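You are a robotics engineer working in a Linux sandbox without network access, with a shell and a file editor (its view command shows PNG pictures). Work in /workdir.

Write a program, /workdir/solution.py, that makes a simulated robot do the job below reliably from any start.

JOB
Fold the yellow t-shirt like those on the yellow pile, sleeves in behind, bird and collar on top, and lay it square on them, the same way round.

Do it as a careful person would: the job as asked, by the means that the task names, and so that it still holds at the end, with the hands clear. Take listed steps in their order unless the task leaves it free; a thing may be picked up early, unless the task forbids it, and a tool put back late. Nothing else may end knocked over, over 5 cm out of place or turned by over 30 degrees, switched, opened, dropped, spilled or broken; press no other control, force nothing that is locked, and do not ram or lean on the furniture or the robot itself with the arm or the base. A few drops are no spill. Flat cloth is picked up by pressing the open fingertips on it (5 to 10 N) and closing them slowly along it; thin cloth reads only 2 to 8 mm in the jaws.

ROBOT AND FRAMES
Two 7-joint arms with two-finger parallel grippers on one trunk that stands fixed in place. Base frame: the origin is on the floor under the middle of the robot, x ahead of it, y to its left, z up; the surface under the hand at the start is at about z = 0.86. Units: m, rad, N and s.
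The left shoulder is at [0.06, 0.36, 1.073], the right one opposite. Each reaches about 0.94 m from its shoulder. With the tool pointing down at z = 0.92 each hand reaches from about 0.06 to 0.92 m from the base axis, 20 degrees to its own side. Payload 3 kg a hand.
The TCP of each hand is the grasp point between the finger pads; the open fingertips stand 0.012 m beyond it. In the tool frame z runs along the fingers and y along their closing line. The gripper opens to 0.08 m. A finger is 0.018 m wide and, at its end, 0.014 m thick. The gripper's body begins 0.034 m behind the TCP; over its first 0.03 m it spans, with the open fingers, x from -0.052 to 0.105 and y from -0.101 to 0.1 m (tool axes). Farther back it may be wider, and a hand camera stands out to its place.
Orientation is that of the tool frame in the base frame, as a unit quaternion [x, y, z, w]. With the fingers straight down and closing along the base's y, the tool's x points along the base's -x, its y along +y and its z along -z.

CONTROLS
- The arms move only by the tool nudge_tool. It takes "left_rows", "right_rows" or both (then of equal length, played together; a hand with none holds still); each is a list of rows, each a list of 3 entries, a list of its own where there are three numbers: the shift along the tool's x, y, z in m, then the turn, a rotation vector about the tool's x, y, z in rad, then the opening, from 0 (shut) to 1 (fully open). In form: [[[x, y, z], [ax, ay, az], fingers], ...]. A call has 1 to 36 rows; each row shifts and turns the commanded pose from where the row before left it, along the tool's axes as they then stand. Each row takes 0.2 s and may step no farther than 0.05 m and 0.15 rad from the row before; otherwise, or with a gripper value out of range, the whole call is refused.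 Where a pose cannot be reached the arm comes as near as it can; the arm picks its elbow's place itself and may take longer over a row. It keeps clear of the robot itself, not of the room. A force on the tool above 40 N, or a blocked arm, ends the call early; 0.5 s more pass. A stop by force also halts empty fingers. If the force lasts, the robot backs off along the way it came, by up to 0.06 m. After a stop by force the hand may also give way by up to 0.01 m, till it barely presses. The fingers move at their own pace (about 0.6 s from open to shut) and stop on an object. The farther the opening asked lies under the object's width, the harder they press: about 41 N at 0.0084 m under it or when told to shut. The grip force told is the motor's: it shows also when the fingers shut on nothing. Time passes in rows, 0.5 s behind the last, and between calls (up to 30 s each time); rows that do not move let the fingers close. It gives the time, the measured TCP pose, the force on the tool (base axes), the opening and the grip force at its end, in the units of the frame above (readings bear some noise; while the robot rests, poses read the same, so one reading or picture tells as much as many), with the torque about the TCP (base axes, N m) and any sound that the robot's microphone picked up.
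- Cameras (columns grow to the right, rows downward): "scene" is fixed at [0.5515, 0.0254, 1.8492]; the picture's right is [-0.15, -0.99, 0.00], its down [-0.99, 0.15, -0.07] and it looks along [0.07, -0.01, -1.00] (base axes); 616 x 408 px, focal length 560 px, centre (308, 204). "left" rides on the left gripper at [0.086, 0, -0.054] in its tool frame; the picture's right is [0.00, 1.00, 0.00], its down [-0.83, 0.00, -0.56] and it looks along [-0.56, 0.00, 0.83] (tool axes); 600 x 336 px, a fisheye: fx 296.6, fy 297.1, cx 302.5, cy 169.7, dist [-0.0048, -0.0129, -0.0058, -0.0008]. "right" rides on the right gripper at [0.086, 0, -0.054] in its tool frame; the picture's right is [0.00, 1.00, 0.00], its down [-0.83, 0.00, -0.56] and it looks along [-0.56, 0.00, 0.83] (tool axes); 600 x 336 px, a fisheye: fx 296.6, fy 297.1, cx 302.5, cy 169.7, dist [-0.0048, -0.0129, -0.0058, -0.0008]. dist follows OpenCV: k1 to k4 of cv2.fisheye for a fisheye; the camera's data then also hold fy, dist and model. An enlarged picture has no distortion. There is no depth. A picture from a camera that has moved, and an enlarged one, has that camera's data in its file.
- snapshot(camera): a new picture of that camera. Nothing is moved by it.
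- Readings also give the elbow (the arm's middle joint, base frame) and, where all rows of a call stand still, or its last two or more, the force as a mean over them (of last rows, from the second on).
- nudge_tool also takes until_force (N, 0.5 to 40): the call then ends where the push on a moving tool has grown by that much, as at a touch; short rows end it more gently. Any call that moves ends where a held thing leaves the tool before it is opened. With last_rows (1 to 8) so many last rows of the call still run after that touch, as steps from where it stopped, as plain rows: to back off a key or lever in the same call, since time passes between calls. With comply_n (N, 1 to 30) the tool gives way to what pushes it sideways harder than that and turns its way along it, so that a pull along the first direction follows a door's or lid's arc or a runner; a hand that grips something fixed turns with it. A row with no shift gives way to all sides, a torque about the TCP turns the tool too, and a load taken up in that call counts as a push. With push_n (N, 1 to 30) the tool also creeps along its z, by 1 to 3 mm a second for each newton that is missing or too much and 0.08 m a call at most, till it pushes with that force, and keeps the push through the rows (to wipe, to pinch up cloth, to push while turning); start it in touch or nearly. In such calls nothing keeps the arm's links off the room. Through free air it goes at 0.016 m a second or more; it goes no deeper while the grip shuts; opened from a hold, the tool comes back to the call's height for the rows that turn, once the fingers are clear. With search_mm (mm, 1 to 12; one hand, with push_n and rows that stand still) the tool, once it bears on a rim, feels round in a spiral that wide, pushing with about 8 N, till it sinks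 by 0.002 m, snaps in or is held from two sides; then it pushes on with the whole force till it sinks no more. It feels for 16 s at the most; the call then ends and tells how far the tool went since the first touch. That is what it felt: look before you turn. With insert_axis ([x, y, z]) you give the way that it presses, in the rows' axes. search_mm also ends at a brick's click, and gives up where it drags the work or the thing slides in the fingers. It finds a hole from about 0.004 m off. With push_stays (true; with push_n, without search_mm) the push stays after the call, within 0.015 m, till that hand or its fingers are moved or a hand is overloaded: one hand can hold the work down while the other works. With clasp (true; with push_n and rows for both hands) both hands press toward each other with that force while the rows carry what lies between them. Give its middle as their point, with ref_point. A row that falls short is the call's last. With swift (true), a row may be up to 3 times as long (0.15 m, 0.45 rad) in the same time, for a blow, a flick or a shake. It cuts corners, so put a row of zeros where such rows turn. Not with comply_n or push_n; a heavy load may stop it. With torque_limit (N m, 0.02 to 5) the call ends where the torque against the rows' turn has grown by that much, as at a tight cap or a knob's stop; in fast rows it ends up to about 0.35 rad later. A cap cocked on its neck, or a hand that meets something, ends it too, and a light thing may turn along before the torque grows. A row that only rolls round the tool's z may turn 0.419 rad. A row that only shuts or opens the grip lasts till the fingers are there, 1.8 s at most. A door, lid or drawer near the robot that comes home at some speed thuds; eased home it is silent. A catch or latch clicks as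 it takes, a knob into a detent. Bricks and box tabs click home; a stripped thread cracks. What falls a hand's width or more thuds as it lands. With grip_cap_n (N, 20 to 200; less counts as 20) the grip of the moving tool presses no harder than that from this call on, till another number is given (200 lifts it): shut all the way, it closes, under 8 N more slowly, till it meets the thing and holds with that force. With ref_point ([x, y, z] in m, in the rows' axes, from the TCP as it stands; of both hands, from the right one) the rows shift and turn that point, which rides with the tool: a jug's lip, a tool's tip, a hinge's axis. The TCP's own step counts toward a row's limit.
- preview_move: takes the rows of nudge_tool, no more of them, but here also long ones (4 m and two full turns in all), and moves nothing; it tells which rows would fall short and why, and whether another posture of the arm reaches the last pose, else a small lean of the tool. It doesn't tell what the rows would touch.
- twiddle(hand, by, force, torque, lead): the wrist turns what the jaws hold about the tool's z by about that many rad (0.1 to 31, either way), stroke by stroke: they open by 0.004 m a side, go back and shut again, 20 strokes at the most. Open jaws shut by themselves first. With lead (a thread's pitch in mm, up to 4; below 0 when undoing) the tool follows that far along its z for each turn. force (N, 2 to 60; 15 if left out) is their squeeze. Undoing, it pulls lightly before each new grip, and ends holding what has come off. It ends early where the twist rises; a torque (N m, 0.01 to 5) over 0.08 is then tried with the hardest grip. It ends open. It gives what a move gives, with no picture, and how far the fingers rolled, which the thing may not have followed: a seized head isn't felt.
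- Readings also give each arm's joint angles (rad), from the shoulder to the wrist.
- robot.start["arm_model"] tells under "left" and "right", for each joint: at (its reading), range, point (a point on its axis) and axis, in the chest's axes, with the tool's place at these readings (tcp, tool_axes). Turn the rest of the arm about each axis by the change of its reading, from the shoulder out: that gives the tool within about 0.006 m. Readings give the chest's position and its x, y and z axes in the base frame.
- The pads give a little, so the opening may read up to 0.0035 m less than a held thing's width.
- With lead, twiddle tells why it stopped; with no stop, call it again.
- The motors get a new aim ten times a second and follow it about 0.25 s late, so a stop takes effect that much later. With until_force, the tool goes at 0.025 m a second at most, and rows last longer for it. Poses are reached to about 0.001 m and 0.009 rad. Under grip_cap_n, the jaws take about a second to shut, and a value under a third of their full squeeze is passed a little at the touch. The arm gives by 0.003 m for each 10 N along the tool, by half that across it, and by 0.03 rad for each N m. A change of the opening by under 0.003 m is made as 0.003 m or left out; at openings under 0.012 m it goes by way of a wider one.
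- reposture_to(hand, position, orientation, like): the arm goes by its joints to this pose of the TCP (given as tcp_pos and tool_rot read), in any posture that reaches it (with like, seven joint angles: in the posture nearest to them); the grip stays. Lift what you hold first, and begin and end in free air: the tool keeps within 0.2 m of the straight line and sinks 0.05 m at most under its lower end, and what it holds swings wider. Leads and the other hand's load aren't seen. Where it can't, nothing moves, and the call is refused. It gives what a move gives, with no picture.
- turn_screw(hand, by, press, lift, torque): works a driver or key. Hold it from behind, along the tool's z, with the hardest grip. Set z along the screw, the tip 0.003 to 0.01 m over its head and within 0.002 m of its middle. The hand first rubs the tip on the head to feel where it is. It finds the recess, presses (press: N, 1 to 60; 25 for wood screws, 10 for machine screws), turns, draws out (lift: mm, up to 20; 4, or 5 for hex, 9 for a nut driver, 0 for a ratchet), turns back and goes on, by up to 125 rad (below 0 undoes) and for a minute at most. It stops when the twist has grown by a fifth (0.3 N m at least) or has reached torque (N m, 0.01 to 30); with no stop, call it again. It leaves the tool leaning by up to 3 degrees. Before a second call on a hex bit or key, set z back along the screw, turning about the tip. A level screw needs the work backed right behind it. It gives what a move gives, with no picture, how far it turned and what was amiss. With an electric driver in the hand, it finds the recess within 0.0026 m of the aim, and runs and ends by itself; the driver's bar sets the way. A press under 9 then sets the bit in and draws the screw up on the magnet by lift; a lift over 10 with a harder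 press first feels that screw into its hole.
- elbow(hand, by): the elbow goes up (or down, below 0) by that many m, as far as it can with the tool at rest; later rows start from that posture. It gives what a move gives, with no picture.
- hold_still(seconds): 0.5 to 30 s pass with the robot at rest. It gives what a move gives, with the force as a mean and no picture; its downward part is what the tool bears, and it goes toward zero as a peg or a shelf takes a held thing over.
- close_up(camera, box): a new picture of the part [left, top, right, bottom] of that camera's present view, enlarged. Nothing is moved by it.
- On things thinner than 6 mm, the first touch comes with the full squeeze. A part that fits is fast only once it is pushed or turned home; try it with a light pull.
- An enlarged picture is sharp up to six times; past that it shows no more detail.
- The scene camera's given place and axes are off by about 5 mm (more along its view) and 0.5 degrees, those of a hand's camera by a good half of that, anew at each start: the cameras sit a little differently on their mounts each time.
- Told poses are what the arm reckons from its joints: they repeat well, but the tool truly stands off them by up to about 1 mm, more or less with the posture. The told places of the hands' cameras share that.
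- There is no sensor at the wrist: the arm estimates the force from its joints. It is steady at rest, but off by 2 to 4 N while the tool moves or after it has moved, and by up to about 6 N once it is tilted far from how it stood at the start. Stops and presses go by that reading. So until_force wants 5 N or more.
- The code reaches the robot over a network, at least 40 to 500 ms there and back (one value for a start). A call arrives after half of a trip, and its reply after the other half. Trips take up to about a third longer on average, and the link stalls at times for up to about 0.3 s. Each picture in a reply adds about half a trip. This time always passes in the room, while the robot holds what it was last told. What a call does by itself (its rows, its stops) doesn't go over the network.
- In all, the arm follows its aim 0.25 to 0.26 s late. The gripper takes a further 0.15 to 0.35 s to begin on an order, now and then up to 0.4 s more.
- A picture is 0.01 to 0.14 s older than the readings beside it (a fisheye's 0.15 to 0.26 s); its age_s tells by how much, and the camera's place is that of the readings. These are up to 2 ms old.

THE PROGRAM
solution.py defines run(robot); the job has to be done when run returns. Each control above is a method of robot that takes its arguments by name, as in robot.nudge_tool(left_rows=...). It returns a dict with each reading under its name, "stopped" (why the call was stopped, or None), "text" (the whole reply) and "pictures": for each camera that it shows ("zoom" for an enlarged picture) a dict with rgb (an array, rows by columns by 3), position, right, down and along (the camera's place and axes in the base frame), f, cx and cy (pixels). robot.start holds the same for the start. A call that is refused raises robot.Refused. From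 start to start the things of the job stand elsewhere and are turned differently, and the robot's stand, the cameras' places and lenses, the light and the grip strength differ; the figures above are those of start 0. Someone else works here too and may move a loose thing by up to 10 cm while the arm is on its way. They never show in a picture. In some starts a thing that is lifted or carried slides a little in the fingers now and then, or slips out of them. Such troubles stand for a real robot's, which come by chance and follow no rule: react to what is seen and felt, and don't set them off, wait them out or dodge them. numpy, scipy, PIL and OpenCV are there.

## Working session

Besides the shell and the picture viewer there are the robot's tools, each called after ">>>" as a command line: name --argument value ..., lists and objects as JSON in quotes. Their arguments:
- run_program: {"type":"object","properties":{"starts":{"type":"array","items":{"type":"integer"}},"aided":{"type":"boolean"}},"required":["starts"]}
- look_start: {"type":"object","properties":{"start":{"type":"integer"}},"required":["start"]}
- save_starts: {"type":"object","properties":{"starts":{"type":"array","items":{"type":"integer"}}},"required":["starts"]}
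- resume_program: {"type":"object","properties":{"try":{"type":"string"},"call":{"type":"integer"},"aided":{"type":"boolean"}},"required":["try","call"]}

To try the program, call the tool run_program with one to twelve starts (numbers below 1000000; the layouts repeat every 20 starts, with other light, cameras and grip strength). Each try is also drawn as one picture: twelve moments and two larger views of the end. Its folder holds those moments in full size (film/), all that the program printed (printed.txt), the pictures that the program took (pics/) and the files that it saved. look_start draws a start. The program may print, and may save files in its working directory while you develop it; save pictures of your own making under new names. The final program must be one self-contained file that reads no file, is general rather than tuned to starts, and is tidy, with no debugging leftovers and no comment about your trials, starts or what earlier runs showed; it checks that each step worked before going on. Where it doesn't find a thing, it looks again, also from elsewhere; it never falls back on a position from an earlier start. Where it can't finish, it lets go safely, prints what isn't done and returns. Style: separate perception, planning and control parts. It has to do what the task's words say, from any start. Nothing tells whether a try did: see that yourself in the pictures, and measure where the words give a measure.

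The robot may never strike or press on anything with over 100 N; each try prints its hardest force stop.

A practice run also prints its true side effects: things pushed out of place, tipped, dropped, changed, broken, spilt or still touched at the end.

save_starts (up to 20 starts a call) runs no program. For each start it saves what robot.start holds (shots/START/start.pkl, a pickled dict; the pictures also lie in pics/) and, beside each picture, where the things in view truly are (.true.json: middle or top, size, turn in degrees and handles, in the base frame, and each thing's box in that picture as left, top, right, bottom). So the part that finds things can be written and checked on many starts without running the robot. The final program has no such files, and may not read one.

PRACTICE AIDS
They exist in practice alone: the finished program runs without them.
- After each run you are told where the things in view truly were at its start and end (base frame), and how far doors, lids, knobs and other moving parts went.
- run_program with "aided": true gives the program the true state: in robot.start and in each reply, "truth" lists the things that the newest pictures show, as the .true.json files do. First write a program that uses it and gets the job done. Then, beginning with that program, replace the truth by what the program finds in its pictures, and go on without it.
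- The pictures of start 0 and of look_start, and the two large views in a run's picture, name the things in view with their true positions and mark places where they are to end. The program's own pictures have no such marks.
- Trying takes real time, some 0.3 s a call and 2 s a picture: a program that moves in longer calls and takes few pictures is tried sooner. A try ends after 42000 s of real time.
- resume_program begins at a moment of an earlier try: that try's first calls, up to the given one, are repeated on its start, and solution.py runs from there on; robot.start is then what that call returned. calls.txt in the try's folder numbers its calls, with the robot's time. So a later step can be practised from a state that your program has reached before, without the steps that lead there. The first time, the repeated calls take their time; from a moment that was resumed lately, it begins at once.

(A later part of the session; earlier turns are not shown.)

>>> run_program --starts '[180,181,182,183,184,186,188,189,190,191,197,199]'

```text
start 180: the program ran to its end; ended at 285 s after 146 calls; force stops 0; side effects: none; picture: runs/026_start180/film.png
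truly, at the start (base frame, m): yellow t-shirt middle [0.642, -0.181, 0.862], its own corners (two of the hem, then the upper outer ends) [[0.484, -0.018, 0.862], [0.441, -0.284, 0.865], [0.695, -0.401, 0.863], [0.762, 0.012, 0.863]], the middle of its top edge [0.801, -0.206, 0.862], 100% lying open; folded yellow t-shirt middle [0.588, 0.285, 0.898], turned -109.0 degrees; folded yellow t-shirt middle [0.596, 0.279, 0.878], turned -111.0 degrees; shirt pile board middle [0.599, 0.286, 0.881], turned -110.0 degrees; blunt pencil middle [0.851, 0.35, 0.864], turned -84.0 degrees; blunt pencil middle [0.851, 0.39, 0.864], turned -87.0 degrees; blunt pencil middle [0.851, 0.43, 0.864], turned -90.0 degrees; separated paint bottle middle [0.88, 0.25, 0.908], turned 90.0 degrees
truly, at the end (base frame, m): yellow t-shirt middle [0.58, 0.288, 0.921], its own corners (two of the hem, then the upper outer ends) [[0.681, 0.31, 0.915], [0.64, 0.249, 0.927], [0.629, 0.293, 0.922], [0.628, 0.259, 0.921]], the middle of its top edge [0.662, 0.259, 0.916], 28% lying open; folded yellow t-shirt middle [0.588, 0.285, 0.898], turned -109.0 degrees; folded yellow t-shirt middle [0.596, 0.279, 0.878], turned -111.0 degrees; shirt pile board middle [0.599, 0.286, 0.881], turned -110.0 degrees; separated paint bottle middle [0.88, 0.25, 0.908], turned 90.0 degrees; blunt pencil middle [0.851, 0.35, 0.864], turned -84.0 degrees; separated paint bottle middle [0.88, 0.18, 0.908], turned 90.0 degrees
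truly, parts that move: paint shaker switch turns from 0 (shut) to 36 (open) degrees: -0 at the start, -0 to -0 on the way, -0 at the end; ultrasonic run key slides from 0 (shut) to 4 (open) mm: -0 at the start, -0 to -0 on the way, -0 at the end; paint shaker cup turns from 0 (shut) to 360 (open) degrees: -0 at the start, -0 to -0 on the way, -0 at the end; painting bench top far left drawer slides from 0 (shut) to 601 (open) mm: 0 at the start, 0 to 0 on the way, 0 at the end; shavings drawer slides from 0 (shut) to 78 (open) mm: 0 at the start, 0 to 0 on the way, 0 at the end; painting bench bottom far left drawer slides from 0 (shut) to 601 (open) mm: 0 at the start, 0 to 0 on the way, 0 at the end
Done: the shirt lies folded on the pile.

start 181: the program ran to its end; ended at 317 s after 149 calls; force stops 0; side effects: none; picture: runs/026_start181/film.png
truly, at the start (base frame, m): yellow t-shirt middle [0.635, -0.18, 0.862], its own corners (two of the hem, then the upper outer ends) [[0.819, -0.312, 0.862], [0.816, -0.043, 0.865], [0.545, 0.028, 0.863], [0.55, -0.39, 0.863]], the middle of its top edge [0.474, -0.182, 0.862], 100% lying open; folded yellow t-shirt middle [0.59, 0.332, 0.898], turned -85.0 degrees; folded yellow t-shirt middle [0.6, 0.338, 0.878], turned -88.0 degrees; shirt pile board middle [0.6, 0.337, 0.881], turned -86.0 degrees; airbrush colour cup middle [0.88, 0.01, 0.876], turned 90.0 degrees; separated paint bottle middle [0.88, 0.25, 0.908], turned 90.0 degrees; blunt pencil middle [0.851, 0.35, 0.864], turned -84.0 degrees; blunt pencil middle [0.851, 0.39, 0.864], turned -87.0 degrees; separated paint bottle middle [0.88, 0.18, 0.908], turned 90.0 degrees; airbrush colour cup middle [0.88, 0.07, 0.876],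 turned 90.0 degrees
truly, at the end (base frame, m): yellow t-shirt middle [0.582, 0.334, 0.919], its own corners (two of the hem, then the upper outer ends) [[0.662, 0.396, 0.915], [0.668, 0.272, 0.917], [0.611, 0.356, 0.913], [0.629, 0.319, 0.916]], the middle of its top edge [0.667, 0.345, 0.913], 30% lying open; folded yellow t-shirt middle [0.591, 0.332, 0.898], turned -85.0 degrees; folded yellow t-shirt middle [0.6, 0.338, 0.878], turned -88.0 degrees; shirt pile board middle [0.6, 0.337, 0.881], turned -86.0 degrees; blunt pencil middle [0.851, 0.35, 0.864], turned -84.0 degrees; separated paint bottle middle [0.88, 0.25, 0.908], turned 90.0 degrees; blunt pencil middle [0.851, 0.39, 0.864], turned -87.0 degrees; blunt pencil middle [0.851, 0.43, 0.864], turned -90.0 degrees
truly, parts that move: ultrasonic run key slides from 0 (shut) to 4 (open) mm: -0 at the start, -0 to -0 on the way, -0 at the end; paint shaker switch turns from 0 (shut) to 36 (open) degrees: -0 at the start, -0 to -0 on the way, -0 at the end; paint shaker cup turns from 0 (shut) to 360 (open) degrees: -0 at the start, -0 to -0 on the way, -0 at the end; shavings drawer slides from 0 (shut) to 78 (open) mm: 0 at the start, 0 to 0 on the way, 0 at the end
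Done: the shirt lies folded on the pile.

start 182: the program ran to its end; ended at 274 s after 145 calls; force stops 0; side effects: none; picture: runs/026_start182/film.png
truly, at the start (base frame, m): yellow t-shirt middle [0.642, -0.18, 0.862], its own corners (two of the hem, then the upper outer ends) [[0.462, -0.042, 0.862], [0.458, -0.312, 0.865], [0.727, -0.391, 0.863], [0.733, 0.028, 0.863]], the middle of its top edge [0.803, -0.183, 0.862], 100% lying open; folded yellow t-shirt middle [0.588, 0.3, 0.898], turned -66.0 degrees; folded yellow t-shirt middle [0.593, 0.312, 0.878], turned -69.0 degrees; shirt pile board middle [0.595, 0.308, 0.881], turned -67.0 degrees
truly, at the end (base frame, m): yellow t-shirt middle [0.577, 0.296, 0.919], its own corners (two of the hem, then the upper outer ends) [[0.637, 0.372, 0.915], [0.678, 0.268, 0.917], [0.601, 0.337, 0.921], [0.62, 0.286, 0.913]], the middle of its top edge [0.653, 0.337, 0.913], 30% lying open; folded yellow t-shirt middle [0.588, 0.3, 0.898], turned -66.0 degrees; folded yellow t-shirt middle [0.593, 0.312, 0.878], turned -69.0 degrees; shirt pile board middle [0.595, 0.308, 0.881], turned -67.0 degrees; separated paint bottle middle [0.88, 0.25, 0.908], turned 90.0 degrees; blunt pencil middle [0.851, 0.35, 0.864], turned -84.0 degrees; blunt pencil middle [0.851, 0.39, 0.864], turned -87.0 degrees
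truly, parts that move: paint shaker switch turns from 0 (shut) to 36 (open) degrees: -0 at the start, -0 to -0 on the way, -0 at the end; ultrasonic run key slides from 0 (shut) to 4 (open) mm: -0 at the start, -0 to -0 on the way, -0 at the end; paint shaker cup turns from 0 (shut) to 360 (open) degrees: -0 at the start, -0 to -0 on the way, -0 at the end; painting bench top left drawer slides from 0 (shut) to 601 (open) mm: 0 at the start, 0 to 0 on the way, 0 at the end; painting bench bottom left drawer slides from 0 (shut) to 601 (open) mm: 0 at the start, 0 to 0 on the way, 0 at the end; painting bench top far left drawer slides from 0 (shut) to 601 (open) mm: 0 at the start, 0 to 0 on the way, 0 at the end; painting bench bottom far left drawer slides from 0 (shut) to 601 (open) mm: 0 at the start, 0 to 0 on the way, 0 at the end; shavings drawer slides from 0 (shut) to 78 (open) mm: 0 at the start, 0 to 0 on the way, 0 at the end
Done: the shirt lies folded on the pile.

start 183: the program ran to its end; ended at 297 s after 146 calls; force stops 0; side effects: none; picture: runs/026_start183/film.png
truly, at the start (base frame, m): yellow t-shirt middle [0.642, -0.18, 0.862], its own corners (two of the hem, then the upper outer ends) [[0.452, -0.056, 0.862], [0.469, -0.325, 0.865], [0.743, -0.383, 0.863], [0.717, 0.034, 0.863]], the middle of its top edge [0.803, -0.17, 0.862], 100% lying open; folded yellow t-shirt middle [0.591, 0.313, 0.898], turned -102.0 degrees; folded yellow t-shirt middle [0.599, 0.307, 0.878], turned -104.0 degrees; shirt pile board middle [0.602, 0.316, 0.881], turned -103.0 degrees; blunt pencil middle [0.851, 0.35, 0.864], turned -84.0 degrees; blunt pencil middle [0.851, 0.39, 0.864], turned -87.0 degrees
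truly, at the end (base frame, m): yellow t-shirt middle [0.581, 0.316, 0.922], its own corners (two of the hem, then the upper outer ends) [[0.67, 0.321, 0.922], [0.646, 0.268, 0.917], [0.64, 0.338, 0.928], [0.614, 0.284, 0.917]], the middle of its top edge [0.67, 0.308, 0.921], 27% lying open; folded yellow t-shirt middle [0.591, 0.313, 0.898], turned -102.0 degrees; folded yellow t-shirt middle [0.599, 0.307, 0.878], turned -104.0 degrees; shirt pile board middle [0.602, 0.316, 0.881], turned -103.0 degrees; separated paint bottle middle [0.88, 0.25, 0.908], turned 90.0 degrees; blunt pencil middle [0.851, 0.35, 0.864], turned -84.0 degrees; blunt pencil middle [0.851, 0.39, 0.864], turned -87.0 degrees
truly, parts that move: paint shaker switch turns from 0 (shut) to 36 (open) degrees: -0 at the start, -0 to -0 on the way, -0 at the end; ultrasonic run key slides from 0 (shut) to 4 (open) mm: -0 at the start, -0 to -0 on the way, -0 at the end; paint shaker cup turns from 0 (shut) to 360 (open) degrees: -0 at the start, -0 to -0 on the way, -0 at the end; painting bench top left drawer slides from 0 (shut) to 601 (open) mm: 0 at the start, 0 to 0 on the way, 0 at the end; painting bench bottom left drawer slides from 0 (shut) to 601 (open) mm: 0 at the start, 0 to 0 on the way, 0 at the end; painting bench top far left drawer slides from 0 (shut) to 601 (open) mm: 0 at the start, 0 to 0 on the way, 0 at the end; painting bench bottom far left drawer slides from 0 (shut) to 601 (open) mm: 0 at the start, 0 to 0 on the way, 0 at the end; shavings drawer slides from 0 (shut) to 78 (open) mm: 0 at the start, 0 to 0 on the way, 0 at the end
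Done: the shirt lies folded on the pile.

start 184: the program ran to its end; ended at 257 s after 145 calls; force stops 0; side effects: none; picture: runs/026_start184/film.png
truly, at the start (base frame, m): yellow t-shirt middle [0.642, -0.18, 0.862], its own corners (two of the hem, then the upper outer ends) [[0.469, -0.035, 0.862], [0.452, -0.303, 0.865], [0.717, -0.394, 0.863], [0.743, 0.024, 0.863]], the middle of its top edge [0.803, -0.19, 0.862], 100% lying open; folded yellow t-shirt middle [0.602, 0.254, 0.898], turned -99.0 degrees; folded yellow t-shirt middle [0.61, 0.249, 0.878], turned -101.0 degrees; shirt pile board middle [0.613, 0.257, 0.881], turned -100.0 degrees
truly, at the end (base frame, m): yellow t-shirt middle [0.592, 0.257, 0.92], its own corners (two of the hem, then the upper outer ends) [[0.681, 0.278, 0.916], [0.67, 0.207, 0.917], [0.632, 0.277, 0.924], [0.633, 0.217, 0.917]], the middle of its top edge [0.679, 0.244, 0.925], 28% lying open; folded yellow t-shirt middle [0.602, 0.254, 0.898], turned -99.0 degrees; folded yellow t-shirt middle [0.61, 0.249, 0.878], turned -101.0 degrees; shirt pile board middle [0.613, 0.257, 0.881], turned -100.0 degrees; separated paint bottle middle [0.88, 0.25, 0.908], turned 90.0 degrees; separated paint bottle middle [0.88, 0.18, 0.908], turned 90.0 degrees; blunt pencil middle [0.851, 0.35, 0.864], turned -84.0 degrees
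truly, parts that move: paint shaker switch turns from 0 (shut) to 36 (open) degrees: -0 at the start, -0 to -0 on the way, -0 at the end; ultrasonic run key slides from 0 (shut) to 4 (open) mm: -0 at the start, -0 to -0 on the way, -0 at the end; painting bench top left drawer slides from 0 (shut) to 601 (open) mm: 0 at the start, 0 to 0 on the way, 0 at the end; painting bench bottom left drawer slides from 0 (shut) to 601 (open) mm: 0 at the start, 0 to 0 on the way, 0 at the end; painting bench top far left drawer slides from 0 (shut) to 601 (open) mm: 0 at the start, 0 to 0 on the way, 0 at the end; painting bench bottom far left drawer slides from 0 (shut) to 601 (open) mm: 0 at the start, 0 to 0 on the way, 0 at the end; paint shaker cup turns from 0 (shut) to 360 (open) degrees: -0 at the start, -0 to -0 on the way, -0 at the end; shavings drawer slides from 0 (shut) to 78 (open) mm: 0 at the start, 0 to 0 on the way, 0 at the end
Done: the shirt lies folded on the pile.

start 186: the program ran to its end; ended at 254 s after 147 calls; force stops 0; side effects: none; picture: runs/026_start186/film.png
truly, at the start (base frame, m): yellow t-shirt middle [0.635, -0.18, 0.862], its own corners (two of the hem, then the upper outer ends) [[0.802, -0.333, 0.862], [0.831, -0.065, 0.865], [0.57, 0.038, 0.863], [0.525, -0.378, 0.863]], the middle of its top edge [0.475, -0.162, 0.862], 100% lying open; folded yellow t-shirt middle [0.578, 0.255, 0.898], turned -98.0 degrees; folded yellow t-shirt middle [0.586, 0.251, 0.878], turned -101.0 degrees; shirt pile board middle [0.589, 0.259, 0.881], turned -100.0 degrees
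truly, at the end (base frame, m): yellow t-shirt middle [0.568, 0.263, 0.92], its own corners (two of the hem, then the upper outer ends) [[0.652, 0.283, 0.914], [0.633, 0.202, 0.914], [0.617, 0.26, 0.913], [0.599, 0.244, 0.925]], the middle of its top edge [0.657, 0.265, 0.914], 29% lying open; folded yellow t-shirt middle [0.579, 0.256, 0.898], turned -98.0 degrees; folded yellow t-shirt middle [0.587, 0.251, 0.878], turned -101.0 degrees; shirt pile board middle [0.589, 0.259, 0.881], turned -100.0 degrees; separated paint bottle middle [0.88, 0.25, 0.908], turned 90.0 degrees
truly, parts that move: paint shaker switch turns from 0 (shut) to 36 (open) degrees: -0 at the start, -0 to -0 on the way, -0 at the end; ultrasonic run key slides from 0 (shut) to 4 (open) mm: -0 at the start, -0 to -0 on the way, -0 at the end; paint shaker cup turns from 0 (shut) to 360 (open) degrees: -0 at the start, -0 to -0 on the way, -0 at the end; painting bench top far left drawer slides from 0 (shut) to 601 (open) mm: 0 at the start, 0 to 0 on the way, 0 at the end; shavings drawer slides from 0 (shut) to 78 (open) mm: 0 at the start, 0 to 0 on the way, 0 at the end; painting bench bottom far left drawer slides from 0 (shut) to 601 (open) mm: 0 at the start, 0 to 0 on the way, 0 at the end
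Done: the shirt lies folded on the pile.

start 188: the program ran to its end; ended at 251 s after 146 calls; force stops 0; side effects: none; picture: runs/026_start188/film.png
truly, at the start (base frame, m): yellow t-shirt middle [0.635, -0.179, 0.862], its own corners (two of the hem, then the upper outer ends) [[0.793, -0.342, 0.862], [0.837, -0.076, 0.865], [0.582, 0.042, 0.863], [0.514, -0.371, 0.863]], the middle of its top edge [0.476, -0.153, 0.862], 100% lying open; folded yellow t-shirt middle [0.598, 0.32, 0.898], turned -80.0 degrees; folded yellow t-shirt middle [0.607, 0.33, 0.878], turned -83.0 degrees; shirt pile board middle [0.607, 0.326, 0.881], turned -81.0 degrees
truly, at the end (base frame, m): yellow t-shirt middle [0.589, 0.319, 0.919], its own corners (two of the hem, then the upper outer ends) [[0.651, 0.392, 0.915], [0.67, 0.311, 0.915], [0.637, 0.347, 0.914], [0.636, 0.296, 0.922]], the middle of its top edge [0.674, 0.344, 0.91], 30% lying open; folded yellow t-shirt middle [0.598, 0.32, 0.898], turned -80.0 degrees; folded yellow t-shirt middle [0.607, 0.33, 0.878], turned -83.0 degrees; shirt pile board middle [0.607, 0.326, 0.881], turned -81.0 degrees; separated paint bottle middle [0.88, 0.25, 0.908], turned 90.0 degrees; blunt pencil middle [0.851, 0.35, 0.864], turned -84.0 degrees; blunt pencil middle [0.851, 0.39, 0.864], turned -87.0 degrees; blunt pencil middle [0.851, 0.43, 0.864], turned -90.0 degrees; separated paint bottle middle [0.88, 0.18, 0.908], turned 90.0 degrees
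truly, parts that move: paint shaker switch turns from 0 (shut) to 36 (open) degrees: -0 at the start, -0 to -0 on the way, -0 at the end; ultrasonic run key slides from 0 (shut) to 4 (open) mm: -0 at the start, -0 to -0 on the way, -0 at the end; painting bench top far left drawer slides from 0 (shut) to 601 (open) mm: 0 at the start, 0 to 0 on the way, 0 at the end; paint shaker cup turns from 0 (shut) to 360 (open) degrees: -0 at the start, -0 to -0 on the way, -0 at the end; shavings drawer slides from 0 (shut) to 78 (open) mm: 0 at the start, 0 to 0 on the way, 0 at the end; painting bench bottom far left drawer slides from 0 (shut) to 601 (open) mm: 0 at the start, 0 to 0 on the way, 0 at the end
Done: the shirt lies folded on the pile.

start 189: the program ran to its end; ended at 243 s after 145 calls; force stops 0; side effects: none; picture: runs/026_start189/film.png
truly, at the start (base frame, m): yellow t-shirt middle [0.642, -0.18, 0.862], its own corners (two of the hem, then the upper outer ends) [[0.481, -0.021, 0.862], [0.443, -0.287, 0.865], [0.699, -0.4, 0.863], [0.759, 0.014, 0.863]], the middle of its top edge [0.802, -0.203, 0.862], 100% lying open; folded yellow t-shirt middle [0.563, 0.301, 0.898], turned -89.0 degrees; folded yellow t-shirt middle [0.571, 0.304, 0.878], turned -91.0 degrees; shirt pile board middle [0.573, 0.306, 0.881], turned -90.0 degrees; airbrush colour cup middle [0.88, 0.01, 0.876], turned 90.0 degrees
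truly, at the end (base frame, m): yellow t-shirt middle [0.554, 0.304, 0.921], its own corners (two of the hem, then the upper outer ends) [[0.631, 0.348, 0.916], [0.634, 0.261, 0.915], [0.601, 0.33, 0.923], [0.59, 0.287, 0.921]], the middle of its top edge [0.642, 0.312, 0.91], 29% lying open; folded yellow t-shirt middle [0.563, 0.301, 0.898], turned -89.0 degrees; folded yellow t-shirt middle [0.571, 0.304, 0.878], turned -91.0 degrees; shirt pile board middle [0.573, 0.306, 0.881], turned -90.0 degrees
truly, parts that move: ultrasonic run key slides from 0 (shut) to 4 (open) mm: -0 at the start, -0 to -0 on the way, -0 at the end; paint shaker switch turns from 0 (shut) to 36 (open) degrees: -0 at the start, -0 to -0 on the way, -0 at the end; paint shaker cup turns from 0 (shut) to 360 (open) degrees: -0 at the start, -0 to -0 on the way, -0 at the end; painting bench top far left drawer slides from 0 (shut) to 601 (open) mm: 0 at the start, 0 to 0 on the way, 0 at the end; shavings drawer slides from 0 (shut) to 78 (open) mm: 0 at the start, 0 to 0 on the way, 0 at the end; painting bench bottom far left drawer slides from 0 (shut) to 601 (open) mm: 0 at the start, 0 to 0 on the way, 0 at the end
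Done: the shirt lies folded on the pile.

start 190: the program ran to its end; ended at 236 s after 145 calls; force stops 0; side effects: none; picture: runs/026_start190/film.png
truly, at the start (base frame, m): yellow t-shirt middle [0.642, -0.18, 0.862], its own corners (two of the hem, then the upper outer ends) [[0.47, -0.032, 0.862], [0.451, -0.301, 0.865], [0.714, -0.395, 0.863], [0.745, 0.022, 0.863]], the middle of its top edge [0.803, -0.192, 0.862], 100% lying open; folded yellow t-shirt middle [0.552, 0.231, 0.898], turned -89.0 degrees; folded yellow t-shirt middle [0.56, 0.233, 0.878], turned -92.0 degrees; shirt pile board middle [0.563, 0.236, 0.881], turned -91.0 degrees; separated paint bottle middle [0.88, 0.25, 0.908], turned 90.0 degrees; blunt pencil middle [0.851, 0.35, 0.864], turned -84.0 degrees; blunt pencil middle [0.851, 0.39, 0.864], turned -87.0 degrees; blunt pencil middle [0.851, 0.43, 0.864], turned -90.0 degrees; separated paint bottle middle [0.88, 0.18, 0.908], turned 90.0 degrees
truly, at the end (base frame, m): yellow t-shirt middle [0.545, 0.234, 0.921], its own corners (two of the hem, then the upper outer ends) [[0.624, 0.276, 0.916], [0.625, 0.216, 0.918], [0.596, 0.233, 0.929], [0.583, 0.206, 0.934]], the middle of its top edge [0.629, 0.236, 0.916], 29% lying open; folded yellow t-shirt middle [0.554, 0.231, 0.898], turned -89.0 degrees; folded yellow t-shirt middle [0.562, 0.234, 0.878], turned -91.0 degrees; shirt pile board middle [0.564, 0.236, 0.881], turned -90.0 degrees
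truly, parts that move: ultrasonic run key slides from 0 (shut) to 4 (open) mm: -0 at the start, -0 to -0 on the way, -0 at the end; paint shaker switch turns from 0 (shut) to 36 (open) degrees: -0 at the start, -0 to -0 on the way, -0 at the end; paint shaker cup turns from 0 (shut) to 360 (open) degrees: -0 at the start, -0 to -0 on the way, -0 at the end; painting bench top left drawer slides from 0 (shut) to 601 (open) mm: 0 at the start, 0 to 0 on the way, 0 at the end; painting bench bottom left drawer slides from 0 (shut) to 601 (open) mm: 0 at the start, 0 to 0 on the way, 0 at the end; painting bench top far left drawer slides from 0 (shut) to 601 (open) mm: 0 at the start, 0 to 0 on the way, 0 at the end; painting bench bottom far left drawer slides from 0 (shut) to 601 (open) mm: 0 at the start, 0 to 0 on the way, 0 at the end
Done: the shirt lies folded on the pile.

start 191: the program ran to its end; ended at 253 s after 145 calls; force stops 0; side effects: none; picture: runs/026_start191/film.png
truly, at the start (base frame, m): yellow t-shirt middle [0.635, -0.18, 0.862], its own corners (two of the hem, then the upper outer ends) [[0.815, -0.317, 0.862], [0.819, -0.048, 0.865], [0.551, 0.031, 0.863], [0.544, -0.387, 0.863]], the middle of its top edge [0.474, -0.177, 0.862], 100% lying open; folded yellow t-shirt middle [0.546, 0.288, 0.898], turned -80.0 degrees; folded yellow t-shirt middle [0.555, 0.298, 0.878], turned -83.0 degrees; shirt pile board middle [0.556, 0.294, 0.881], turned -81.0 degrees; separated paint bottle middle [0.88, 0.25, 0.908], turned 90.0 degrees; airbrush colour cup middle [0.88, 0.01, 0.876], turned 90.0 degrees; separated paint bottle middle [0.88, 0.18, 0.908], turned 90.0 degrees; blunt pencil middle [0.851, 0.35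, 0.864], turned -84.0 degrees; airbrush colour cup middle [0.88, 0.07, 0.876], turned 90.0 degrees; blunt pencil middle [0.851, 0.39, 0.864], turned -87.0 degrees; blunt pencil middle [0.851, 0.43, 0.864], turned -90.0 degrees; ultrasonic run key middle [0.971, -0.042, 0.89], slid to -0.0 (shut 0.0, open 0.004)
truly, at the end (base frame, m): yellow t-shirt middle [0.54, 0.292, 0.919], its own corners (two of the hem, then the upper outer ends) [[0.616, 0.338, 0.916], [0.622, 0.272, 0.916], [0.584, 0.316, 0.92], [0.576, 0.288, 0.919]], the middle of its top edge [0.621, 0.321, 0.915], 29% lying open; folded yellow t-shirt middle [0.546, 0.288, 0.898], turned -80.0 degrees; folded yellow t-shirt middle [0.555, 0.298, 0.878], turned -83.0 degrees; shirt pile board middle [0.556, 0.294, 0.881], turned -81.0 degrees
truly, parts that move: ultrasonic run key slides from 0 (shut) to 4 (open) mm: -0 at the start, -0 to -0 on the way, -0 at the end; painting bench top left drawer slides from 0 (shut) to 601 (open) mm: 0 at the start, 0 to 0 on the way, 0 at the end; paint shaker switch turns from 0 (shut) to 36 (open) degrees: -0 at the start, -0 to -0 on the way, -0 at the end; paint shaker cup turns from 0 (shut) to 360 (open) degrees: -0 at the start, -0 to -0 on the way, -0 at the end; painting bench top far left drawer slides from 0 (shut) to 601 (open) mm: 0 at the start, 0 to 0 on the way, 0 at the end; painting bench bottom far left drawer slides from 0 (shut) to 601 (open) mm: 0 at the start, 0 to 0 on the way, 0 at the end
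Done: the shirt lies folded on the pile.

start 197: the program ran to its end; ended at 246 s after 146 calls; force stops 0; side effects: none; picture: runs/026_start197/film.png
truly, at the start (base frame, m): yellow t-shirt middle [0.635, -0.181, 0.862], its own corners (two of the hem, then the upper outer ends) [[0.839, -0.28, 0.862], [0.789, -0.015, 0.865], [0.51, 0.009, 0.863], [0.587, -0.402, 0.863]], the middle of its top edge [0.477, -0.21, 0.862], 100% lying open; folded yellow t-shirt middle [0.597, 0.293, 0.898], turned -82.0 degrees; folded yellow t-shirt middle [0.606, 0.303, 0.878], turned -84.0 degrees; shirt pile board middle [0.606, 0.3, 0.881], turned -83.0 degrees; separated paint bottle middle [0.88, 0.25, 0.908], turned 90.0 degrees; separated paint bottle middle [0.88, 0.18, 0.908], turned 90.0 degrees; blunt pencil middle [0.851, 0.35, 0.864], turned -84.0 degrees; blunt pencil middle [0.851, 0.39, 0.864], turned -87.0 degrees; blunt pencil middle [0.851, 0.43, 0.864], turned -90.0 degrees
truly, at the end (base frame, m): yellow t-shirt middle [0.584, 0.293, 0.919], its own corners (two of the hem, then the upper outer ends) [[0.666, 0.339, 0.916], [0.67, 0.241, 0.917], [0.624, 0.279, 0.913], [0.625, 0.28, 0.915]], the middle of its top edge [0.669, 0.311, 0.913], 29% lying open; folded yellow t-shirt middle [0.597, 0.293, 0.898], turned -82.0 degrees; folded yellow t-shirt middle [0.606, 0.303, 0.878], turned -84.0 degrees; shirt pile board middle [0.606, 0.3, 0.881], turned -83.0 degrees; separated paint bottle middle [0.88, 0.25, 0.908], turned 90.0 degrees; blunt pencil middle [0.851, 0.35, 0.864], turned -84.0 degrees; separated paint bottle middle [0.88, 0.18, 0.908], turned 90.0 degrees; blunt pencil middle [0.851, 0.39, 0.864],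 turned -87.0 degrees
truly, parts that move: paint shaker switch turns from 0 (shut) to 36 (open) degrees: -0 at the start, -0 to -0 on the way, -0 at the end; ultrasonic run key slides from 0 (shut) to 4 (open) mm: -0 at the start, -0 to -0 on the way, -0 at the end; paint shaker cup turns from 0 (shut) to 360 (open) degrees: -0 at the start, -0 to -0 on the way, -0 at the end; painting bench top left drawer slides from 0 (shut) to 601 (open) mm: 0 at the start, 0 to 0 on the way, 0 at the end; painting bench bottom left drawer slides from 0 (shut) to 601 (open) mm: 0 at the start, 0 to 0 on the way, 0 at the end; painting bench top far left drawer slides from 0 (shut) to 601 (open) mm: 0 at the start, 0 to 0 on the way, 0 at the end; painting bench bottom far left drawer slides from 0 (shut) to 601 (open) mm: 0 at the start, 0 to 0 on the way, 0 at the end; shavings drawer slides from 0 (shut) to 78 (open) mm: 0 at the start, 0 to 0 on the way, 0 at the end
Done: the shirt lies folded on the pile.

start 199: the program ran to its end; ended at 267 s after 145 calls; force stops 0; side effects: none; picture: runs/026_start199/film.png
truly, at the start (base frame, m): yellow t-shirt middle [0.642, -0.179, 0.862], its own corners (two of the hem, then the upper outer ends) [[0.45, -0.06, 0.862], [0.472, -0.328, 0.865], [0.747, -0.381, 0.863], [0.713, 0.036, 0.863]], the middle of its top edge [0.803, -0.166, 0.862], 100% lying open; folded yellow t-shirt middle [0.581, 0.275, 0.898], turned -87.0 degrees; folded yellow t-shirt middle [0.59, 0.28, 0.878], turned -90.0 degrees; shirt pile board middle [0.591, 0.281, 0.881], turned -88.0 degrees; airbrush colour cup middle [0.88, 0.01, 0.876], turned 90.0 degrees; blunt pencil middle [0.851, 0.35, 0.864], turned -84.0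 degrees; separated paint bottle middle [0.88, 0.25, 0.908], turned 90.0 degrees; blunt pencil middle [0.851, 0.39, 0.864], turned -87.0 degrees
truly, at the end (base frame, m): yellow t-shirt middle [0.572, 0.274, 0.92], its own corners (two of the hem, then the upper outer ends) [[0.65, 0.309, 0.917], [0.653, 0.235, 0.916], [0.613, 0.309, 0.921], [0.606, 0.264, 0.923]], the middle of its top edge [0.656, 0.284, 0.91], 28% lying open; folded yellow t-shirt middle [0.581, 0.275, 0.898], turned -87.0 degrees; folded yellow t-shirt middle [0.59, 0.28, 0.878], turned -90.0 degrees; shirt pile board middle [0.591, 0.281, 0.881], turned -88.0 degrees; separated paint bottle middle [0.88, 0.25, 0.908], turned 90.0 degrees
truly, parts that move: paint shaker switch turns from 0 (shut) to 36 (open) degrees: -0 at the start, -0 to -0 on the way, -0 at the end; ultrasonic run key slides from 0 (shut) to 4 (open) mm: -0 at the start, -0 to -0 on the way, -0 at the end; painting bench top left drawer slides from 0 (shut) to 601 (open) mm: 0 at the start, 0 to 0 on the way, 0 at the end; painting bench bottom left drawer slides from 0 (shut) to 601 (open) mm: 0 at the start, 0 to 0 on the way, 0 at the end; painting bench top far left drawer slides from 0 (shut) to 601 (open) mm: 0 at the start, 0 to 0 on the way, 0 at the end; painting bench bottom far left drawer slides from 0 (shut) to 601 (open) mm: 0 at the start, 0 to 0 on the way, 0 at the end; paint shaker cup turns from 0 (shut) to 360 (open) degrees: -0 at the start, -0 to -0 on the way, -0 at the end; shavings drawer slides from 0 (shut) to 78 (open) mm: 0 at the start, 0 to 0 on the way, 0 at the end
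Done: the shirt lies folded on the pile.
```

```bash
cd /workdir && ls runs | tail -15 && python dev/square.py 026; python dev/ends.py 026; python dev/summ.py 026 | tail -60
```

```text
025_start176
025_start177
025_start178
026_start180
026_start181
026_start182
026_start183
026_start184
026_start186
026_start188
026_start189
026_start190
026_start191
026_start197
026_start199
            len  wid fill side 2-98  widths fold..collar turn | strip hem..shoulder
026 180  A  185  159   87    5   13  140  146  152  158    4 |  142  142  143  142  144
026 181  T  182  179   84    9   14  150  157  162  177    1 |  159  157  152  148  145
026 182  A  180  178   83    9   12  146  155  164  175    0 |  155  152  146  143  142
026 183  A  181  161   85    7   10  136  140  150  159    1 |  135  135  135  136  136
026 184  A  181  165   84    6   10  140  146  156  165    2 |  148  147  141  141  142
026 186  T  183  168   84    7   13  147  153  159  167    1 |  149  149  149  147  146
026 188  T  184  173   84    8   12  145  150  159  170    3 |  151  148  146  143  144
026 189  A  182  164   87    4   12  149  150  157  162    2 |  151  151  149  148  147
026 190  A  186  164   86    4   16  151  154  156  163    1 |  150  148  147  147  148
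026 191  T  183  167   86    5   13  148  155  163  165    2 |  154  155  150  149  150
026 197  T  183  176   84   11   14  154  155  159  175    3 |  164  161  157  152  149
026 199  A  181  157   88    4   13  146  145  151  154    1 |  153  150  146  144  145
mean     A  182  164   86    6   12  144  148  155  162    1 |  148  146  144  143  143
mean     T  183  172   84    8   13  149  154  160  171    2 |  155  154  151  148  147
pile        175  162   89    2   10  145  156  161  160    0
start180 top 0.9056 0 None  pb0.0017 
   [[134 134 134 211 136] [134 134 134 211 139]] m0.00 m0.00 P3.7/3.5 pb0.0032 
   [[76 73 72 70 72] [132 133 135 212 141]] m0.00 m0.00 P3.0/3.2 pb0.0018 
   [[76 73 72 68 69] [66 69 71 74 75]] strip 0.3456 0.1415 z0.000 m0.00 m0.00 SLIP P6.5/7.0 pb0.0036 pb0.0047 
   end [] 0.1748, width=0.1478) [-0.0932 -0.0749] [0.086  0.0814] [-0.0292 -0.0034] rims [-0.0806  0.0861] sides [0. 0. 0. 0.] top0.000
start181 top 0.9041 1 None  pb0.0008 
   [[133 134 134 211 143] [133 133 134 213 143]] m0.00 m0.00 P3.1/3.2 pb0.0003 
   [[134 134 134 213 137] [79 77 77 75 72]] REFUSED m0.00 m0.00 P3.5/3.2 pb0.0012 
   [[79 80 76 74 73] [80 77 76 74 72]] strip 0.3439 0.1518 z0.000 m0.00 m0.00 SLIP P7.0/7.1 pb0.0035 pb0.0025 
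   end [] 0.1728, width=0.1614) [-0.0926 -0.0847] [0.0874 0.0921] [-0.0312  0.001 ] rims [-0.0862  0.0922] sides [0. 0. 0. 0.] top0.000
start182 top 0.9035 2 None  pb0.0015 
   [[133 133 134 212 138] [133 134 134 212 140]] m0.00 m0.00 P3.2/3.2 pb0.0014 
   [[77 75 74 71 72] [132 133 134 212 140]] m0.00 m0.00 P3.2/3.0 pb0.0010 
   [[79 73 71 70 71] [76 79 75 73 71]] strip 0.3440 0.1467 z0.000 m0.00 m0.00 P5.5/6.8 pb0.0030 pb0.0051 
   end [] 0.1738, width=0.1606) [-0.0933 -0.087 ] [0.0856 0.0894] [-0.0341  0.0029] rims [-0.0895  0.0908] sides [0. 0. 0. 0.] top0.000
start183 top 0.9071 3 None  pb0.0015 
   [[133 133 134 211 138] [134 133 133 211 139]] m0.00 m0.00 P3.4/3.4 pb0.0023 
   [[75 73 71 70 71] [131 133 135 213 138]] m0.00 m0.00 P3.0/3.0 pb0.0019 
   [[75 72 69 67 67] [60 63 66 69 69]] strip 0.3423 0.1349 z0.000 m0.00 m0.00 P6.8/6.5 pb0.0012 pb0.0071 
   end [] 0.1738, width=0.1447) [-0.0921 -0.0788] [0.0857 0.0796] [-0.0328  0.0035] rims [-0.0797  0.0828] sides [0. 0. 0. 0.] top0.000
start184 top 0.9052 4 None  pb0.0001 
   [[134 134 134 212 138] [134 134 133 212 138]] m0.00 m0.00 P3.7/3.5 pb0.0003 
   [[74 70 70 69 72] [131 134 135 212 137]] m0.00 m0.00 P3.1/3.3 pb0.0009 
   [[73 70 68 68 70] [75 77 73 73 72]] strip 0.3438 0.1423 z0.000 m0.00 m0.00 P7.0/6.8 pb0.0017 pb0.0058 
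   end [] 0.1742, width=0.1511) [-0.0926 -0.0808] [0.0863 0.0825] [-0.0346  0.0016] rims [-0.0838  0.0849] sides [0. 0. 0. 0.] top0.000
start186 top 0.9065 6 None  pb0.0009 
   [[134 135 135 212 145] [134 134 134 213 147]] m0.00 m0.00 P3.2/3.5 pb0.0010 
   [[135 134 135 213 142] [69 70 73 73 73]] m0.00 m0.00 P3.5/3.5 pb0.0019 
   [[80 80 76 74 73] [69 69 73 73 73]] strip 0.3439 0.1476 z0.000 m0.00 m0.00 P6.7/6.2 pb0.0024 pb0.0079 
   end [] 0.1716, width=0.1539) [-0.0935 -0.0778] [0.0863 0.0881] [-0.0252  0.0096] rims [-0.0799  0.0922] sides [0. 0. 0. 0.] top0.000
start188 top 0.9055 8 None  pb0.0016 
   [[133 133 134 211 141] [133 133 133 213 141]] m0.00 m0.00 P3.3/3.6 pb0.0013 
   [[135 134 133 211 135] [72 72 74 73 75]] m0.00 m0.00 P3.9/3.9 pb0.0017 
   [[78 77 74 71 72] [73 71 72 72 72]] strip 0.3428 0.1449 z0.000 m0.01 m0.02 SLIP P6.9/6.0 pb0.0032 pb0.0026 
   end [] 0.1750, width=0.1548) [-0.0949 -0.0798] [0.0895 0.0901] [-0.0273  0.0002] rims [-0.0818  0.093 ] sides [0. 0. 0. 0.] top0.000
start189 top 0.9055 9 None  pb0.0004 
   [[133 134 134 212 136] [134 133 134 211 136]] m0.00 m0.00 P3.4/3.4 pb0.0012 
   [[79 74 75 73 74] [131 133 134 211 137]] m0.00 m0.00 P3.1/3.1 pb0.0003 
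   [[78 75 74 74 73] [73 76 75 74 74]] strip 0.3415 0.1492 z0.000 m0.00 m0.00 P6.8/5.3 pb0.0032 pb0.0047 
   end [] 0.1747, width=0.1531) [-0.0926 -0.0767] [0.0887 0.084 ] [-0.0252 -0.0023] rims [-0.0798  0.0869] sides [0. 0. 0. 0.] top0.000
start190 top 0.9051 10 None  pb0.0011 
   [[133 135 134 211 139] [134 133 134 212 139]] m0.00 m0.00 P3.7/3.4 pb0.0013 
   [[75 74 74 71 73] [131 133 135 213 140]] m0.00 m0.00 P3.4/3.4 pb0.0035 
   [[77 73 72 72 73] [73 75 75 75 75]] strip 0.3441 0.1467 z0.000 m0.02 m0.00 P7.1/6.5 pb0.0034 pb0.0044 
   end [] 0.1750, width=0.1549) [-0.09   -0.0781] [0.0946 0.0848] [-0.0298 -0.0017] rims [-0.0811  0.0851] sides [0. 0. 0. 0.] top0.000
start191 top 0.9050 11 None  pb0.0016 
   [[133 133 133 212 140] [132 133 133 212 141]] m0.00 m0.00 P3.5/3.5 pb0.0028 
   [[133 134 134 212 133] [75 73 74 72 70]] m0.00 m0.00 P3.5/5.5 pb0.0012 
   [[79 81 78 77 79] [75 74 72 72 71]] strip 0.3432 0.1505 z0.000 m0.00 m0.00 P7.0/6.7 pb0.0018 pb0.0073 
   end [] 0.1741, width=0.1564) [-0.0909 -0.0737] [0.0928 0.09  ] [-0.0272  0.0067] rims [-0.0786  0.0944] sides [0. 0. 0. 0.] top0.000
start197 top 0.9046 17 None  pb0.0006 
   [[134 134 134 213 145] [134 134 134 213 144]] m0.00 m0.00 P3.1/3.1 pb0.0008 
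   [[134 134 135 213 144] [80 78 78 76 72]] m0.00 m0.00 P3.5/3.1 pb0.0004 
   [[84 83 79 77 76] [80 78 78 75 73]] strip 0.3452 0.1563 z0.000 m0.00 m0.00 P7.0/7.0 pb0.0023 pb0.0054 
   end [] 0.1740, width=0.1581) [-0.094 -0.082] [0.0846 0.0924] [-0.0329  0.0036] rims [-0.0841  0.0932] sides [0. 0. 0. 0.] top0.000
start199 top 0.9050 19 None  pb0.0013 
   [[133 134 133 211 136] [134 133 133 211 138]] m0.00 m0.00 P3.2/3.2 pb0.0003 
   [[75 75 74 71 72] [132 133 134 211 137]] m0.00 m0.00 P2.4/2.8 pb0.0003 
   [[77 74 72 72 73] [76 76 74 72 72]] strip 0.3420 0.1464 z0.000 m0.00 m0.00 P6.0/5.2 pb0.0025 pb0.0041 
   end [] 0.1746, width=0.1474) [-0.0915 -0.0783] [0.0883 0.0759] [-0.0293 -0.0044] rims [-0.0792  0.084 ] sides [0. 0. 0. 0.] top0.000
```

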